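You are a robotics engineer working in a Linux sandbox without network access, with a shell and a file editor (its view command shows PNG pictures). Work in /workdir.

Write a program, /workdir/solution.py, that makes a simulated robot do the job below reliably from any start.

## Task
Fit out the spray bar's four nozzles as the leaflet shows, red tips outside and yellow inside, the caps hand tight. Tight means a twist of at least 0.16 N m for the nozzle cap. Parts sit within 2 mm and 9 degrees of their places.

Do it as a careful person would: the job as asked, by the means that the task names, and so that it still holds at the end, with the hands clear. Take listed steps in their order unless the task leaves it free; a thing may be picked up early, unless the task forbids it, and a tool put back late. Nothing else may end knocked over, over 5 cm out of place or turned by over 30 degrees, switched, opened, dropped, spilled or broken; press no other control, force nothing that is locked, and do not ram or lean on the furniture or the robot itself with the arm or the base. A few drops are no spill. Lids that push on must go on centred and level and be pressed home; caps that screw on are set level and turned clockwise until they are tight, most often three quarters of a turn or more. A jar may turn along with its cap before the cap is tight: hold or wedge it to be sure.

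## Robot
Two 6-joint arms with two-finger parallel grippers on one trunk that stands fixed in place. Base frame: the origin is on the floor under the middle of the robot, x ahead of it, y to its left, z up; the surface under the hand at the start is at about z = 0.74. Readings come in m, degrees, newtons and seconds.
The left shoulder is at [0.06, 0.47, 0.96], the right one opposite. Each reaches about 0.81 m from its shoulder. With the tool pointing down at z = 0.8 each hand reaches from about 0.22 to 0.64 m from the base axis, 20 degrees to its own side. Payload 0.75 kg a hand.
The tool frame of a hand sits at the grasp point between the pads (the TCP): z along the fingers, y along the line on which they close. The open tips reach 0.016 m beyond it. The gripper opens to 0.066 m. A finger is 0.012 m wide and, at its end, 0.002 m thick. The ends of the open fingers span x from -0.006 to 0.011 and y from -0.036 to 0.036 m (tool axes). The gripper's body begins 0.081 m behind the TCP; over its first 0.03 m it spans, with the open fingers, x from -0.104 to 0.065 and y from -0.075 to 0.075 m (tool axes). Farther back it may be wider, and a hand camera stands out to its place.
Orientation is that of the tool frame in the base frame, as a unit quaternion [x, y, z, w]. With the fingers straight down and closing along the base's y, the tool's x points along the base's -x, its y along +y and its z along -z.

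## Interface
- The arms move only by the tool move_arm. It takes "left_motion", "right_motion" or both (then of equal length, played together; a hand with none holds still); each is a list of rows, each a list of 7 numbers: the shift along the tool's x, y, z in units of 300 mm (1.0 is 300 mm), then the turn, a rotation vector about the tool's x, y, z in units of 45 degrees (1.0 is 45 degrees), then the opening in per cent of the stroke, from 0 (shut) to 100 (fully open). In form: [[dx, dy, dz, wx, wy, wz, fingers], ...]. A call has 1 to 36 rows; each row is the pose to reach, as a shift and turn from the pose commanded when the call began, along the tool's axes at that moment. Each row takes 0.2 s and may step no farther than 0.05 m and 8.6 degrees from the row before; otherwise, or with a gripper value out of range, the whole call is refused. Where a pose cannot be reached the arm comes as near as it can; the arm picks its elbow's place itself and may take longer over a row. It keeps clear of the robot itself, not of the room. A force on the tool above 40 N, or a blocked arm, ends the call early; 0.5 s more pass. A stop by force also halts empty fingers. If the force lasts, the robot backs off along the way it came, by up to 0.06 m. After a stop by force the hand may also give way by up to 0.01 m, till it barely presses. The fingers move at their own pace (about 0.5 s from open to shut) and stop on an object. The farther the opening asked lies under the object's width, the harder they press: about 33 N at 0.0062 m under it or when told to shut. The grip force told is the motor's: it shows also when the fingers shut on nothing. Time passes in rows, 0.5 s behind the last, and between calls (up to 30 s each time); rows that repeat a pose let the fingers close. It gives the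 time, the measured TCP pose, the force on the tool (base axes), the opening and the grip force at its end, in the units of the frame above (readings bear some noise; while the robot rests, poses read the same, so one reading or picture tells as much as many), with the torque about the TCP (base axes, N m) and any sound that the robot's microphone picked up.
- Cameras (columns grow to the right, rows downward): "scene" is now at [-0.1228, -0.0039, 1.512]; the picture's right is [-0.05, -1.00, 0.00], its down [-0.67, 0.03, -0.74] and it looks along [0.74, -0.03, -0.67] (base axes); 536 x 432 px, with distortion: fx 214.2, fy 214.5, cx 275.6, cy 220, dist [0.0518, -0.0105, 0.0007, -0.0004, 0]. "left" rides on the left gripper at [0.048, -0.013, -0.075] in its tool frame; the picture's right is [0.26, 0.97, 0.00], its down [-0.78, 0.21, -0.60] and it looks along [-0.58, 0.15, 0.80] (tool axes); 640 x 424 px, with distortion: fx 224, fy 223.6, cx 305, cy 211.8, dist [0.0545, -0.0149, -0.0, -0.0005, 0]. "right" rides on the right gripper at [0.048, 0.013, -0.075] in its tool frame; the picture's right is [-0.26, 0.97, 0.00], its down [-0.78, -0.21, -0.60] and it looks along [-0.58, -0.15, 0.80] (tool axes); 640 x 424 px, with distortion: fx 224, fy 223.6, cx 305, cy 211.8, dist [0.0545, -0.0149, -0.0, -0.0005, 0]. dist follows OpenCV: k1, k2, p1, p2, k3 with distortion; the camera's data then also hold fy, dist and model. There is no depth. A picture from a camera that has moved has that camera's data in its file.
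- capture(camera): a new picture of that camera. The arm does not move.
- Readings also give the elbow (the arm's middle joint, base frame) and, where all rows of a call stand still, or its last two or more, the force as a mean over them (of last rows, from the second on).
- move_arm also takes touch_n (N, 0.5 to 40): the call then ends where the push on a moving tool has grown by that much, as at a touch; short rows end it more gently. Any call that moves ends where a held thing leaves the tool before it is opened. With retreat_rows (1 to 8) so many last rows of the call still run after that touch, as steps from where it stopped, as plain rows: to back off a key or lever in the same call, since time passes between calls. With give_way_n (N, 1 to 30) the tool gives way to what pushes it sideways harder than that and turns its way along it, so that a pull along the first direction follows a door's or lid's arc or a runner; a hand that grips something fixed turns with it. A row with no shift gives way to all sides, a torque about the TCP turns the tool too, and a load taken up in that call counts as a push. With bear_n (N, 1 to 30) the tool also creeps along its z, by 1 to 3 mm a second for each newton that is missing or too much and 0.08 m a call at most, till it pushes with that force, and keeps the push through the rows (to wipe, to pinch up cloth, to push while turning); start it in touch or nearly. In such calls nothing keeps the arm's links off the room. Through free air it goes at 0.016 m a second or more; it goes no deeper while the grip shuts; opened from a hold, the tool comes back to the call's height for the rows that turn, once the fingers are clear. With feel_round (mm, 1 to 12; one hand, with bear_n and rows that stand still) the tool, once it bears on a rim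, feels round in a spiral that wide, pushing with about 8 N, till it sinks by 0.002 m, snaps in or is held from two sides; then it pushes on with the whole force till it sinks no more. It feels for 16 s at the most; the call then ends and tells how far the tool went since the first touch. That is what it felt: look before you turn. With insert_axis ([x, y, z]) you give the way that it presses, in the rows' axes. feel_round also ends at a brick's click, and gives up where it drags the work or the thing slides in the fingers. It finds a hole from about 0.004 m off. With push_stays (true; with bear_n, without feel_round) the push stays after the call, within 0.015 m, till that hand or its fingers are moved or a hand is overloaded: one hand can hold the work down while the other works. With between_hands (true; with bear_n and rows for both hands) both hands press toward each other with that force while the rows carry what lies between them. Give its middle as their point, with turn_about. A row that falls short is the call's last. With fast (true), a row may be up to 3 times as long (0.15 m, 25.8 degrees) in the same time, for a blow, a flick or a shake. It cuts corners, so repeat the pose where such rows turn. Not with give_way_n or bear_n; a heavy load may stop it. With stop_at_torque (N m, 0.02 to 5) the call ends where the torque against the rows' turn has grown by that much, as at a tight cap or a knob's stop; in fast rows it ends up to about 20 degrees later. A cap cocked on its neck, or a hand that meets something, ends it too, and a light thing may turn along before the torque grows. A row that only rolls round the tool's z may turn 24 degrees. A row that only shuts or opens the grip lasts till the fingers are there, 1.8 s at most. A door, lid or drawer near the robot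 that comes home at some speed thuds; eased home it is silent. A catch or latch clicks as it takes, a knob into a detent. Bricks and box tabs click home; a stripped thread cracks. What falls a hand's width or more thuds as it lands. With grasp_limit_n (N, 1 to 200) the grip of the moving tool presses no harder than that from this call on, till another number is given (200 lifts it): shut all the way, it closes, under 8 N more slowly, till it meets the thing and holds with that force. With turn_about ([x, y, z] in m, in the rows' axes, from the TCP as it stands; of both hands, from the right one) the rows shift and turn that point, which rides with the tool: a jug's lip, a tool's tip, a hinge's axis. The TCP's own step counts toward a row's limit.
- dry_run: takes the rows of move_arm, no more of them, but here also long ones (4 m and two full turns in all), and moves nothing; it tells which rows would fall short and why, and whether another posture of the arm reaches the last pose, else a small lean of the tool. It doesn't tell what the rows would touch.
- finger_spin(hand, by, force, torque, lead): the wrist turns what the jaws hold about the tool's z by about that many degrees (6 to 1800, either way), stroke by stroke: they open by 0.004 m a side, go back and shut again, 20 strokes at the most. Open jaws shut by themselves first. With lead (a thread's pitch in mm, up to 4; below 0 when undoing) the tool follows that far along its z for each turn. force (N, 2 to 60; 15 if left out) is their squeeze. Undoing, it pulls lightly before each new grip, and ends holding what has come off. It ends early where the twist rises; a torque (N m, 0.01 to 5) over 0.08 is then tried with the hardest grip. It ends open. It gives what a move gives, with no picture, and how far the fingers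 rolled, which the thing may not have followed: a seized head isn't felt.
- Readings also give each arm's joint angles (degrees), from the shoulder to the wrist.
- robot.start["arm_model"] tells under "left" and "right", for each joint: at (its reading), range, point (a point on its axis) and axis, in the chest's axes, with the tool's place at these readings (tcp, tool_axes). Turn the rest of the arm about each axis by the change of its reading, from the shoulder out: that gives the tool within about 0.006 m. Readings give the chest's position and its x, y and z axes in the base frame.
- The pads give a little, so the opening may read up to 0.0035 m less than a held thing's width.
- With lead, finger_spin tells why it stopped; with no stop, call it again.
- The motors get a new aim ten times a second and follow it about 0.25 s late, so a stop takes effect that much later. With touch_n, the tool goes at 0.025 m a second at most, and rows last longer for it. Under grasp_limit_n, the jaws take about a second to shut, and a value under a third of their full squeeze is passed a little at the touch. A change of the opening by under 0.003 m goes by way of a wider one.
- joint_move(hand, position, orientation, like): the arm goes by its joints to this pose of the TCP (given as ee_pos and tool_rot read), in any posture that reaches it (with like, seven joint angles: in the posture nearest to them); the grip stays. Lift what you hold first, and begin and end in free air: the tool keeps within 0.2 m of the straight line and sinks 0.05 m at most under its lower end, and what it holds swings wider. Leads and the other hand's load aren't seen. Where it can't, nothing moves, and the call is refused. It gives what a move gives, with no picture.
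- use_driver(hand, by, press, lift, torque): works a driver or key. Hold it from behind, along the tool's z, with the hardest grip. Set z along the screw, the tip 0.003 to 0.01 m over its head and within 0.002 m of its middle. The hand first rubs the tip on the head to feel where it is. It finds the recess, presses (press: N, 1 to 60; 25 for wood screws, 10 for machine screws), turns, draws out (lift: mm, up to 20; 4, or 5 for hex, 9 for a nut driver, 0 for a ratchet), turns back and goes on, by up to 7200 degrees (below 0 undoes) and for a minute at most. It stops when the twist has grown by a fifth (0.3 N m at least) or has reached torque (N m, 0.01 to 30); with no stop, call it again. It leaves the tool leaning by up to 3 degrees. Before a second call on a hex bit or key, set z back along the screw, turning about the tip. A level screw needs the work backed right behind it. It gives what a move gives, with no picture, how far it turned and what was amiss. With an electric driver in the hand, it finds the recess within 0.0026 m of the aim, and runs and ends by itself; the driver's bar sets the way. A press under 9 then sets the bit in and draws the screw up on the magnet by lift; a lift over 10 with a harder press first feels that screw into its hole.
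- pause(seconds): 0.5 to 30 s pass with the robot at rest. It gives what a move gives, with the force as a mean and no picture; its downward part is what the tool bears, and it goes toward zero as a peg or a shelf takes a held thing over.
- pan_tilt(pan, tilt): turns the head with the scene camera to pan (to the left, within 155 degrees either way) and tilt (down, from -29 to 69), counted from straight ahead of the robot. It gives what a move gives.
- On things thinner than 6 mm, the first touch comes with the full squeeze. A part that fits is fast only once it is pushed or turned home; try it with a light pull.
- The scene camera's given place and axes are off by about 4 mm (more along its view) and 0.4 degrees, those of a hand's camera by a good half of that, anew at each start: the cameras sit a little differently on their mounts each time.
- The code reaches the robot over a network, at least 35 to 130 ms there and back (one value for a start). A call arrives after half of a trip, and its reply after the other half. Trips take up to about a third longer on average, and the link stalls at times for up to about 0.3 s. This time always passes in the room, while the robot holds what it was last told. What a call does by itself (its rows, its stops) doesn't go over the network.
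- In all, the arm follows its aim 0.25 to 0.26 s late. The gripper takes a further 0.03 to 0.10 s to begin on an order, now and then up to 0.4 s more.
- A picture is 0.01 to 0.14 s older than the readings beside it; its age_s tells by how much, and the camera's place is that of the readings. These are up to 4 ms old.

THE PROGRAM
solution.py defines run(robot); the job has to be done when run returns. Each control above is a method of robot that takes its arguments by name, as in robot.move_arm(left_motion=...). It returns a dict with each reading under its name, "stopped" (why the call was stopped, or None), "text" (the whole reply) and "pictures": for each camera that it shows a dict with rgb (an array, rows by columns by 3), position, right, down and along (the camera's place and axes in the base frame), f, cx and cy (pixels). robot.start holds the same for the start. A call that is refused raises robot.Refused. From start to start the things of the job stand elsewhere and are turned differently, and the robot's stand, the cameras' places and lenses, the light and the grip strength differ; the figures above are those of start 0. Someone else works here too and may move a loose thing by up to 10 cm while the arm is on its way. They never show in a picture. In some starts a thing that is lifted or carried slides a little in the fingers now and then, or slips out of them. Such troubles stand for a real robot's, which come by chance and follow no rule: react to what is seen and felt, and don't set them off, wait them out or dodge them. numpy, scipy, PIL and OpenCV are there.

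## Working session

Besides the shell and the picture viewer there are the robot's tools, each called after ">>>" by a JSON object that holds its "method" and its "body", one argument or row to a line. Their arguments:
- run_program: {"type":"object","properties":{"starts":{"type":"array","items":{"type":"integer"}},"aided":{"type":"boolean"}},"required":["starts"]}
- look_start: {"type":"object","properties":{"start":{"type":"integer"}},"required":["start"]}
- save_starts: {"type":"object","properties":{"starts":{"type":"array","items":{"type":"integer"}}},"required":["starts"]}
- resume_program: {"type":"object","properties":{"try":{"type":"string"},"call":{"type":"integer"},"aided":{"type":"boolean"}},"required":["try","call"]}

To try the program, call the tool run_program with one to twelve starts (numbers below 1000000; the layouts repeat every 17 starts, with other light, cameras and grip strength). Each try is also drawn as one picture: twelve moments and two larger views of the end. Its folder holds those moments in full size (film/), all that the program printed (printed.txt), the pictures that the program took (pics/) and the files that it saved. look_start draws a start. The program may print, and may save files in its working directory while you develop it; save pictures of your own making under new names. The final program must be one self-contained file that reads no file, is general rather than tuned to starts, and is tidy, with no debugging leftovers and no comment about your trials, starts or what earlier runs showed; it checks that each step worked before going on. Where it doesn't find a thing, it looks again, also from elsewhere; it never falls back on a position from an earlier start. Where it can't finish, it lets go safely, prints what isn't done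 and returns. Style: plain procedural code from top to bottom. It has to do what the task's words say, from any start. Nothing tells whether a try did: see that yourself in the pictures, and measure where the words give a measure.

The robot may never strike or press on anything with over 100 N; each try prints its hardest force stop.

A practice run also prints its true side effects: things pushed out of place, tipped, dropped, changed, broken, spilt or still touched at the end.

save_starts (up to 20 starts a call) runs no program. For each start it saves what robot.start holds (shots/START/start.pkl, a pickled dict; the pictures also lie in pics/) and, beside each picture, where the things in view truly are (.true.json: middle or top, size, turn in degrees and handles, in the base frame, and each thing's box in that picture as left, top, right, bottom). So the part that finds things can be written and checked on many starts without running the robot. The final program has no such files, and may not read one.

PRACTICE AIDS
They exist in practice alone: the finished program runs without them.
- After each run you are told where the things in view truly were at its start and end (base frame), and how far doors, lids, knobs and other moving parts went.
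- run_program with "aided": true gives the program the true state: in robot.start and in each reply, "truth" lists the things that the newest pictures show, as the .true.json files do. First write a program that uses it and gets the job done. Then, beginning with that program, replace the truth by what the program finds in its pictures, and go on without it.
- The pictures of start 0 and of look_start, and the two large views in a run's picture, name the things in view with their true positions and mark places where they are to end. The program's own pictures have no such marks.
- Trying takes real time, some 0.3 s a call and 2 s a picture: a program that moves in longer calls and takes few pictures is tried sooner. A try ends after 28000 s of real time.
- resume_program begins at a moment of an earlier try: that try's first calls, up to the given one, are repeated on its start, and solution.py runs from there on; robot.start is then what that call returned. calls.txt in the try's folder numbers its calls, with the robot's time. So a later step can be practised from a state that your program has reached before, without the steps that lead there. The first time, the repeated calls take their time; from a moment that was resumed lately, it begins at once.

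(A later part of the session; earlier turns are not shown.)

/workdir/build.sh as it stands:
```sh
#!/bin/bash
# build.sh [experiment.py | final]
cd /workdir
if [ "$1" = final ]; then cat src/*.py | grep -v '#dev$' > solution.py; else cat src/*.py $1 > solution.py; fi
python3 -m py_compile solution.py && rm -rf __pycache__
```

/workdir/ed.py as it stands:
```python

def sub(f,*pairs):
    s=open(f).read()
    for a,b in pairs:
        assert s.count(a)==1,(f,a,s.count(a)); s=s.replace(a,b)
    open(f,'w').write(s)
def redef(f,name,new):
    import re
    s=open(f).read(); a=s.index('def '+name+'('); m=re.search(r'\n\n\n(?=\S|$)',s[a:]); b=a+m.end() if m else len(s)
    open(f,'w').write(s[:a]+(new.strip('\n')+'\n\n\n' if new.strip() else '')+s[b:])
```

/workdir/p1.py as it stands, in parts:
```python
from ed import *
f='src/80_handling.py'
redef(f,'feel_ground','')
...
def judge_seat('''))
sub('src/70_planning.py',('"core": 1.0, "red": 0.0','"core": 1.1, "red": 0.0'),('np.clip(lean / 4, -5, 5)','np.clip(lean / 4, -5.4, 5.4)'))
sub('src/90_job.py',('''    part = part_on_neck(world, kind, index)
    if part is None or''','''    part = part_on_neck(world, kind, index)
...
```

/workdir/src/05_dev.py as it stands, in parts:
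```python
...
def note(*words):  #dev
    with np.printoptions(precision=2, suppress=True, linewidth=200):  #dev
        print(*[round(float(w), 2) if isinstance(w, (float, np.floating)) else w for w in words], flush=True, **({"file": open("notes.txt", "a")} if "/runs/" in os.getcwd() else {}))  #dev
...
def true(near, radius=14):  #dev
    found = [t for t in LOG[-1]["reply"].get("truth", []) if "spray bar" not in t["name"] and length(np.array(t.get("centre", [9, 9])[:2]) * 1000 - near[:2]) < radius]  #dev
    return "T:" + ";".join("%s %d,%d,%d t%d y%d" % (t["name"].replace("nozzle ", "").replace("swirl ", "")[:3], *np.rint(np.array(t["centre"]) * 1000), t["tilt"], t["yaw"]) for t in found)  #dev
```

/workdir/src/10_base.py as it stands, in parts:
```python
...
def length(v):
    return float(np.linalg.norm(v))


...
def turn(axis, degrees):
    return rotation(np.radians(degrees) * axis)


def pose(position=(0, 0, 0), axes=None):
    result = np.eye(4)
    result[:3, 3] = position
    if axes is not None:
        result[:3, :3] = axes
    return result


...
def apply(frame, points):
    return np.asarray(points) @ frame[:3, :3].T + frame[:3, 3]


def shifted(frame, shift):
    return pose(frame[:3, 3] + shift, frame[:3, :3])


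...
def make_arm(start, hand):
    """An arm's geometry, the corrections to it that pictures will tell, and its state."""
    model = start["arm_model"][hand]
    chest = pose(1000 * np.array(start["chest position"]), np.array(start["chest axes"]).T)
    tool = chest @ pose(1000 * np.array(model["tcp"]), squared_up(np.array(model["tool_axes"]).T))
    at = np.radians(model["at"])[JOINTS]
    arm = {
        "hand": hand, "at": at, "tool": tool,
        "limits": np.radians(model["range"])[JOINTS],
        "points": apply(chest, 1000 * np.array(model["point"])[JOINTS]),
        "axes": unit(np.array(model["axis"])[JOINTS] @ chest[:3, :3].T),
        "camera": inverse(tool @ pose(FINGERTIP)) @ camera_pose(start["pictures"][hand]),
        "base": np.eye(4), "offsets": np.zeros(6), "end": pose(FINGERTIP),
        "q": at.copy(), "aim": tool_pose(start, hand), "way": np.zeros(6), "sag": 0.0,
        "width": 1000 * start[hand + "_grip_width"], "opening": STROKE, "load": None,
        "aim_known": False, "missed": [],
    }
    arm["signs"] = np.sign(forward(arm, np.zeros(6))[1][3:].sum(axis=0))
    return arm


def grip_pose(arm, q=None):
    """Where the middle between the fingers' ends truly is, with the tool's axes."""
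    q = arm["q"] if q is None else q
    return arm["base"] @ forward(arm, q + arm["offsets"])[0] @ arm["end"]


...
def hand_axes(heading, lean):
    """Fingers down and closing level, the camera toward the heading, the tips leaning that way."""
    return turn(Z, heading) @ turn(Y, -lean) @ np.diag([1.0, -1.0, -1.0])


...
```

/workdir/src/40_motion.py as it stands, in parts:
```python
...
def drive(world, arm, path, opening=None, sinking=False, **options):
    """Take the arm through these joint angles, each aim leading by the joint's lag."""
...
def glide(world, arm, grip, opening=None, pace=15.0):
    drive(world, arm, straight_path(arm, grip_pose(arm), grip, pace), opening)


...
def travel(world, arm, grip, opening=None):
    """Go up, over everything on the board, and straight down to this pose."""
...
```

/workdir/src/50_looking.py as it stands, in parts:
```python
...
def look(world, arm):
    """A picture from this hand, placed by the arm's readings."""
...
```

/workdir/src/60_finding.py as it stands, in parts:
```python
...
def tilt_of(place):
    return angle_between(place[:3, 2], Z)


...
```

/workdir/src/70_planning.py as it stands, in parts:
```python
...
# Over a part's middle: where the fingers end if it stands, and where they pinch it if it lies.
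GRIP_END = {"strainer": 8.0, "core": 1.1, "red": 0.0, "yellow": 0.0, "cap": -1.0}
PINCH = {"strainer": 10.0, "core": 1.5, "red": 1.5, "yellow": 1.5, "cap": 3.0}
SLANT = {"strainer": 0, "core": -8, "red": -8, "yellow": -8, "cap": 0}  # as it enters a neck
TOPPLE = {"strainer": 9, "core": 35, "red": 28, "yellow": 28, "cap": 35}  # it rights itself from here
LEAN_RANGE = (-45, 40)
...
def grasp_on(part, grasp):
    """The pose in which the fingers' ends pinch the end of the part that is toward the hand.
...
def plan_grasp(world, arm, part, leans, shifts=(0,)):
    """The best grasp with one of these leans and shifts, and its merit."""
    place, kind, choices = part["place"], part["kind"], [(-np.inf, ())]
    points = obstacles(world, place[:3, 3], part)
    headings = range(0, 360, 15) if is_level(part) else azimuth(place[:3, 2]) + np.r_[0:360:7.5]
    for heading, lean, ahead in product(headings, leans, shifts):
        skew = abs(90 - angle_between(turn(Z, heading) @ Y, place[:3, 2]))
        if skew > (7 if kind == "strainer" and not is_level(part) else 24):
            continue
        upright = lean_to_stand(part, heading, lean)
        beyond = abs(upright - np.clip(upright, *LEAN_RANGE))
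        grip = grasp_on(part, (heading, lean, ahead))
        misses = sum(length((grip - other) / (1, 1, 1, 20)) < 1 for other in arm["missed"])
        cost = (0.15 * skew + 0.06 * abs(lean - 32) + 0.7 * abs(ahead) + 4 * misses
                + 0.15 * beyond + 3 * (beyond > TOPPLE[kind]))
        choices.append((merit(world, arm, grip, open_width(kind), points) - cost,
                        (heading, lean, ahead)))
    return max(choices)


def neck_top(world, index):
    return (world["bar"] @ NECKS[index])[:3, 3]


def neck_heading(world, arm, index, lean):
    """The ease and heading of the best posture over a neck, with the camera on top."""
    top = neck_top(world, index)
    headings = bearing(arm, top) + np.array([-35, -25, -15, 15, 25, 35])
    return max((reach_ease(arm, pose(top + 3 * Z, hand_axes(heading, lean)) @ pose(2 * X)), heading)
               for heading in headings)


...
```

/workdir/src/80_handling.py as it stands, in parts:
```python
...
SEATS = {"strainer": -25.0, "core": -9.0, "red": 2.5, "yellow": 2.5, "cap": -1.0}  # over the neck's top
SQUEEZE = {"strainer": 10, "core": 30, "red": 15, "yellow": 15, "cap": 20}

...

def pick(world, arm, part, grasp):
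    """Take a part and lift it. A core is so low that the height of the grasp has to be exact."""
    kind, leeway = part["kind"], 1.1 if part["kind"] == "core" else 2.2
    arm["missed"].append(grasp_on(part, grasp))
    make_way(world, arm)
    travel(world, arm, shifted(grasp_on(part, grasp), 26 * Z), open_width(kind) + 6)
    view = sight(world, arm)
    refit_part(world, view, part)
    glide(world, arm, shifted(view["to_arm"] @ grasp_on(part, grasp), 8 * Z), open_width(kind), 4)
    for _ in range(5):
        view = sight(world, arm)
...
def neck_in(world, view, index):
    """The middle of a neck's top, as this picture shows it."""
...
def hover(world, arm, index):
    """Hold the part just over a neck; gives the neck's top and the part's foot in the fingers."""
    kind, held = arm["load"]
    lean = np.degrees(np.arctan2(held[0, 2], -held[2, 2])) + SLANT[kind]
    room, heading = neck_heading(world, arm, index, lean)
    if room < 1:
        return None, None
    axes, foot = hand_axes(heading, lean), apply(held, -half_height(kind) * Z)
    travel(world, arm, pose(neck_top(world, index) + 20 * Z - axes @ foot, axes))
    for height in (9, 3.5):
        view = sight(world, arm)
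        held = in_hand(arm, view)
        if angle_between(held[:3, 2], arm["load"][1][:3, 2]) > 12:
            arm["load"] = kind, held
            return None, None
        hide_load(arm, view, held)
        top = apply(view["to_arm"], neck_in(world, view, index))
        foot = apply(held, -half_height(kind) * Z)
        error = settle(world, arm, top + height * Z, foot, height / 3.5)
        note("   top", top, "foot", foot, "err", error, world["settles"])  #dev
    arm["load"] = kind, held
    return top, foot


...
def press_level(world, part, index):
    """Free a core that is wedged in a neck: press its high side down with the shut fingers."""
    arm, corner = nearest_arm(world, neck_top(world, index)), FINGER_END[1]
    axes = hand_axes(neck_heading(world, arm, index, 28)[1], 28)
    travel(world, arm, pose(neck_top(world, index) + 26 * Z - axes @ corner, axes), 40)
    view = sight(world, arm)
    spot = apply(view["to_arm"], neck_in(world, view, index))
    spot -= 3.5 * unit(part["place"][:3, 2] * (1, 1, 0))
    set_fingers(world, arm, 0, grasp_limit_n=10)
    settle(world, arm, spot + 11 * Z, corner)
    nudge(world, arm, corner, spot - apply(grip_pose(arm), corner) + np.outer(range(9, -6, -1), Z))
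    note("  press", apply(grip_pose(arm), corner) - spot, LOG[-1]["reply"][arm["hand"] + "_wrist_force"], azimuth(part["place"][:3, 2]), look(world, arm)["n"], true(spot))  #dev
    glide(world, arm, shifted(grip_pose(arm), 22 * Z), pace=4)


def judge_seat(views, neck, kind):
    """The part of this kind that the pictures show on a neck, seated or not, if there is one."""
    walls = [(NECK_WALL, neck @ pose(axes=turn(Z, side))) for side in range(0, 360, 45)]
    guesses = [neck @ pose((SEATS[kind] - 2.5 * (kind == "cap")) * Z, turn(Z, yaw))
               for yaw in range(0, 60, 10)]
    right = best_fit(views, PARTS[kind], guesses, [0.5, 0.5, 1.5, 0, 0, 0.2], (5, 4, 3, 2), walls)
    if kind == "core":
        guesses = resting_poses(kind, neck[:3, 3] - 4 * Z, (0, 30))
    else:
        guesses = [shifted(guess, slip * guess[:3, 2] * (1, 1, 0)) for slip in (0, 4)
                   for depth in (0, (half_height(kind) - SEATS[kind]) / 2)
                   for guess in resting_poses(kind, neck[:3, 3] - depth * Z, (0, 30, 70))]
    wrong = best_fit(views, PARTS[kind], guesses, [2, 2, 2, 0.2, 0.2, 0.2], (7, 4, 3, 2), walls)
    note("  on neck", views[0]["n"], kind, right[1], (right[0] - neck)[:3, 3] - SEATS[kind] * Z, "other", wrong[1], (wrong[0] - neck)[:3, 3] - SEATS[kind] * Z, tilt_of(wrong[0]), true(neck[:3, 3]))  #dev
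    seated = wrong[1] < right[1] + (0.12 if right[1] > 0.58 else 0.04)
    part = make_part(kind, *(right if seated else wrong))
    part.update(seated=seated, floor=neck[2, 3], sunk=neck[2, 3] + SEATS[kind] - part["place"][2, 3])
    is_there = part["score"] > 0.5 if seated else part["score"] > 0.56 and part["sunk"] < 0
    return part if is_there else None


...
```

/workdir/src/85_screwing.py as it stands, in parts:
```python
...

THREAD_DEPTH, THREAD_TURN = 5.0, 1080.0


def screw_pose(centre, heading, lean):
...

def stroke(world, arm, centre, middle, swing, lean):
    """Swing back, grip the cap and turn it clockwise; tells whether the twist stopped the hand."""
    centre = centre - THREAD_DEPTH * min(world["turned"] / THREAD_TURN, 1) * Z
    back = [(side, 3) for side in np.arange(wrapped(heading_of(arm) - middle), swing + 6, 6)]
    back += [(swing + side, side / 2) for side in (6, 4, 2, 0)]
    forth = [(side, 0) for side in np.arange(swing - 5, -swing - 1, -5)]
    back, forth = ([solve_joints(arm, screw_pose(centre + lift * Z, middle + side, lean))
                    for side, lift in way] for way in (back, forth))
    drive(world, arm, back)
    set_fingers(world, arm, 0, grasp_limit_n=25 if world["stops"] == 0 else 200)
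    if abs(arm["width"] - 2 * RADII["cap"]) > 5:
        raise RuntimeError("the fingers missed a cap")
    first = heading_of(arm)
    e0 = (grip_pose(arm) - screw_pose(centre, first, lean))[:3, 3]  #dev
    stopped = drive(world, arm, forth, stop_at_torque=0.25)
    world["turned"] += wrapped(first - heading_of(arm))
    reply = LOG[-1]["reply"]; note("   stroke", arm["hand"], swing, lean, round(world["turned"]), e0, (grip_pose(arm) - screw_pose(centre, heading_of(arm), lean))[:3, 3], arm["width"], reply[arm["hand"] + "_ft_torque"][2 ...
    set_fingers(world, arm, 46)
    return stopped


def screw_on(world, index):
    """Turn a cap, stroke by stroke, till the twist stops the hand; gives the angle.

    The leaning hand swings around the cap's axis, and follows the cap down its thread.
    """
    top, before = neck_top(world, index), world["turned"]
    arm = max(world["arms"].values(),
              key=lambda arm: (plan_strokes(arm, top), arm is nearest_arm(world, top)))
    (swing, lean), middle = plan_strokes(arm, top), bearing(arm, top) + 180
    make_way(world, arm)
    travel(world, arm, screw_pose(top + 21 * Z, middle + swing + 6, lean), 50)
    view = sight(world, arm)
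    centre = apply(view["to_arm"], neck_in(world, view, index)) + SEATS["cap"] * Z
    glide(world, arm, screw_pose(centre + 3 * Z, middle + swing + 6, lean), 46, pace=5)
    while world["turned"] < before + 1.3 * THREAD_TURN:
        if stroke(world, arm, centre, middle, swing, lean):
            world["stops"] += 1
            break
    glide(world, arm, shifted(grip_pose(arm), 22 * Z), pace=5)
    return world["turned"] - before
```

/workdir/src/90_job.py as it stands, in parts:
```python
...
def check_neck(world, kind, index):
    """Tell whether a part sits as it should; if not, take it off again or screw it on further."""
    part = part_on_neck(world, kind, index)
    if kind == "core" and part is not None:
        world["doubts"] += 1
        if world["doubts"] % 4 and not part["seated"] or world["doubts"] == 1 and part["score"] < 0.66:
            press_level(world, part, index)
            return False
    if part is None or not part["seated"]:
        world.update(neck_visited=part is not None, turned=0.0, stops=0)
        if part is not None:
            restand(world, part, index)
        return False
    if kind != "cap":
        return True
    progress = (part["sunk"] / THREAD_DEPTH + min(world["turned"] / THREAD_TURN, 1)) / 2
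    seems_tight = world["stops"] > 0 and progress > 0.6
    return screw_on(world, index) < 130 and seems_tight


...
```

```bash
cd /workdir && python3 - <<'E'
from ed import *
sub('src/80_handling.py',
('"core": 30,','"core": 20,'),
('''    if room < 1:
        return None, None
''','''    if room < 1 or lean < 5:
        return None, None
'''),
('''    """Hold the part just over a neck; gives the neck's top and the part's foot in the fingers."""
''','''    """Hold the part just over a neck; gives the point to aim at and the part's foot in the fingers.

    A cap is held a little short, since the hand yields forward when it is pressed down.
    """
'''),
('''        top = apply(view["to_arm"], neck_in(world, view, index))
        foot =''','''        top = apply(view["to_arm"], neck_in(world, view, index))
        top -= 0.9 * (kind == "cap") * turn(Z, heading) @ X
        foot ='''),
('''    axes = hand_axes(neck_heading(world, arm, index, 28)[1], 28)
    travel(world, arm, pose(neck_top(world, index) + 26 * Z - axes @ corner, axes), 40)
''','''    lean = next((lean for lean in (28, 32, 36) if neck_heading(world, arm, index, lean)[0] > 4), 40)
    axes = hand_axes(neck_heading(world, arm, index, lean)[1], lean)
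    travel(world, arm, pose(neck_top(world, index) + 26 * Z - axes @ corner, axes), 40)
'''),
('''    seated = wrong[1] < right[1] + (0.12 if right[1] > 0.58 else 0.04)
''','''    alike = tilt_of(wrong[0]) < 7 and length((wrong[0] - right[0])[:3, 3]) < 2.5
    seated = alike or wrong[1] < right[1] + (0.12 if right[1] > 0.58 and kind != "cap" else 0.04)
'''),
('''    is_there = part["score"] > 0.5 if seated else part["score"] > 0.56 and part["sunk"] < 0
    return part if is_there else None
''','''    least = 0.56 if not seated else 0.44 if kind == "cap" else 0.5
    return part if part["score"] > least and (seated or part["sunk"] < 0) else None
'''))
sub('src/70_planning.py',
('"core": 1.1,','"core": 0.8,'),
('TOPPLE = {"strainer": 9, "core": 35, "red": 28, "yellow": 28, "cap": 35}','TOPPLE = {"strainer": 15, "core": 37, "red": 31, "yellow": 31, "cap": 40}'),
('3 * (beyond > TOPPLE[kind]))','3 * (beyond > TOPPLE[kind] - 7))'))
sub('src/90_job.py',
('''    pick(world, arm, part, grasp)
    taker =''','''    pick(world, arm, part, grasp)
    arm["tried"].append(grasp_on(part, grasp))
    taker ='''),
('''    if part is None or not part["seated"]:
''','''    if part is None or not part["seated"] or world["stops"] > 2 and part["sunk"] < 1:
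'''),
('''    seems_tight = world["stops"] > 0 and progress > 0.6
    return screw_on(world, index) < 130 and seems_tight
''','''    return screw_on(world, index, seems_home=world["stops"] > 0 and progress > 0.6)
'''))
sub('src/85_screwing.py',
('def stroke(world, arm, centre, middle, swing, lean):','def stroke(world, arm, centre, middle, swing, lean, squeeze, **options):'),
('grasp_limit_n=25 if world["stops"] == 0 else 200','grasp_limit_n=squeeze'),
('drive(world, arm, forth, stop_at_torque=0.25)','drive(world, arm, forth, **options)'),
('THREAD_DEPTH, THREAD_TURN = 5.0, 1080.0\n','THREAD_DEPTH, THREAD_TURN = 5.0, 1080.0\nTIGHT = 0.25  # N m: what the task asks for, with a margin for the joints\' friction\n'),
('''def screw_on(world, index):
    """Turn a cap, stroke by stroke, till the twist stops the hand; gives the angle.

    The leaning hand swings around the cap's axis, and follows the cap down its thread.
''','''def screw_on(world, index, seems_home):
    """Turn a cap, stroke by stroke, till the twist stops the hand; tells whether it is tight.

    The leaning hand swings around the cap's axis, and follows the cap down its thread. A cap that
    seems to be home is tight if it stops the hand again at once. As a sudden stop may jolt it back,
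    it gets a last, even twist, in which the pads slip.
'''),
('''    while world["turned"] < before + 1.3 * THREAD_TURN:
        if stroke(world, arm, centre, middle, swing, lean):
            world["stops"] += 1
            break
    glide(world, arm, shifted(grip_pose(arm), 22 * Z), pace=5)
    return world["turned"] - before
''','''    squeeze = 200 if world["stops"] else 25
    while world["turned"] < before + 1.3 * THREAD_TURN:
        if stroke(world, arm, centre, middle, swing, lean, squeeze, stop_at_torque=TIGHT):
            world["stops"] += 1
            break
    is_tight = seems_home and world["turned"] < before + 130
    note("   stopped", look(world, arm)["n"], true(top))  #dev
    if is_tight:
        stroke(world, arm, centre, middle, min(swing, 25), lean, 25)
        note("   finished", look(world, arm)["n"], true(top))  #dev
    glide(world, arm, shifted(grip_pose(arm), 22 * Z), pace=5)
    return is_tight
'''))
E
sed -i 's/arm\["missed"\]/arm["tried"]/g; s/"missed": \[\]/"tried": []/' src/*.py; grep -n "tried" src/*.py; cat t22.py; timeout 500 python3 t22.py | tail -30 | cut -c1-200
```

```text
src/10_base.py:137:        "aim_known": False, "tried": [],
src/70_planning.py:105:        misses = sum(length((grip - other) / (1, 1, 1, 20)) < 1 for other in arm["tried"])
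src/80_handling.py:50:    arm["tried"].append(grasp_on(part, grasp))
src/80_handling.py:75:    arm["tried"].pop()
src/90_job.py:33:    arm["tried"].append(grasp_on(part, grasp))
from dev import *
import dev
from multiprocessing import Pool
import re,collections
D=[d for d in pickle.load(open('/tmp/necks.pkl','rb')) if d['kind'] in (sys.argv[1:] or PARTS)]; dev.true=lambda *a:''; W=[]; dev.note=lambda *w:W.append(w)
def ev(d):
    W.clear(); kind=d['kind']; p=judge_seat([{**v,'play':1.2} for v in d['views']],d['neck'],kind); w=W[-1]
    m=re.search(kind[:3]+r' [-\d]+,[-\d]+,(\d+) t(\d+)',d['T'])
    return (kind,m and (int(m[1])//2*2,round(min(int(m[2]),180-int(m[2]))/30)*30),p and bool(p['seated'])),[w[3],w[4][2],w[6]-w[3],w[7][2],w[8]]
G=collections.defaultdict(list)
for k,r in Pool(2).map(ev,D): G[str(k).replace('np.','')].append(r)
for k in sorted(G): print(k,len(G[k]),np.min(G[k],0),np.max(G[k],0) if len(G[k])>1 else '')
('cap', (802, 0), True) 15 [ 0.61 -4.84 -0.18 -4.11  0.6 ] [ 0.83 -3.17  0.05  7.48 23.82]
('cap', (808, 0), True) 13 [ 0.65 -0.54 -0.02 -0.27  0.55] [0.86 1.38 0.03 1.51 4.11]
('cap', (810, 0), False) 1 [ 0.37 -3.62  0.44  4.96 13.5 ] 
('cap', (810, 30), False) 1 [ 0.39  0.74  0.32  4.65 20.08] 
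('cap', (812, 30), False) 8 [ 0.31 -5.07  0.37  4.67 21.47] [ 0.37 -1.46  0.45  5.85 28.76]
('cap', None, None) 11 [ 0.27 -4.82  0.02  9.83 72.48] [ 0.39 -1.75  0.19 24.04 80.86]
('core', (800, 0), True) 33 [ 0.65 -0.43 -0.2   7.86  0.74] [ 0.78  1.72  0.02 11.05 32.43]
('core', (802, 60), False) 2 [ 0.6   1.22  0.13  7.41 13.41] [ 0.6   1.32  0.14  7.66 22.37]
('core', (802, 60), True) 1 [ 0.63  2.04  0.02  6.87 10.  ] 
('core', (804, 60), False) 2 [ 0.55 -0.13  0.06  7.86  3.96] [ 0.55  0.81  0.15  9.54 43.01]
('core', (804, 90), True) 1 [ 0.63  0.68 -0.01  5.96  7.21] 
('core', (806, 30), False) 1 [ 0.63  4.31  0.18  8.97 37.83] 
('core', (808, 30), False) 5 [ 0.49  3.73  0.17  8.29 29.97] [ 0.63  4.95  0.23  9.59 46.31]
('core', (808, 60), False) 1 [ 0.61  3.27  0.17  8.09 51.15] 
('core', (810, 0), None) 3 [ 0.12 -0.82  0.05 10.36 22.1 ] [ 0.42  1.07  0.32 11.28 36.48]
('core', None, None) 13 [ 0.33 -3.28 -0.22  7.78  3.79] [ 0.47  1.55  0.12 15.8  45.62]
('red', (802, 0), True) 1 [ 0.61 -2.49 -0.03  0.14 16.95] 
('red', (810, 0), True) 18 [ 0.71 -0.17 -0.06  0.96  0.76] [ 0.86  2.39  0.05  3.62 13.61]
('red', (812, 60), False) 1 [ 0.49 -0.5   0.23  1.62 72.59] 
('red', None, None) 6 [ 0.2  -1.83  0.1   0.76 70.65] [ 0.25  0.39  0.2   2.46 75.53]
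('strainer', (784, 0), True) 59 [ 0.68 -1.57 -0.41 11.67 10.16] [ 0.78  0.43 -0.25 22.07 93.57]
('strainer', (814, 90), False) 1 [ 0.25 -0.07  0.41 28.8  78.09] 
('strainer', None, None) 1 [ 0.29  0.36  0.07 13.   66.58] 
('yellow', (810, 0), True) 14 [ 0.77  0.21 -0.05  1.08  0.05] [0.9  1.41 0.05 2.96 2.48]
('yellow', (812, 60), False) 1 [ 0.53  1.17  0.17  2.68 66.04] 
('yellow', (818, 30), False) 1 [ 0.4   2.25  0.44  6.07 25.37] 
('yellow', None, None) 9 [ 0.13 -2.78 -0.05  3.14 17.4 ] [ 0.44  0.57  0.19  7.52 91.16]
```

```bash
cd /workdir && ./build.sh && df -h /workdir | tail -1 && du -sh runs
```

```text
/dev/vda        252G  8.6G   73G  11% /
5.8G	runs
```

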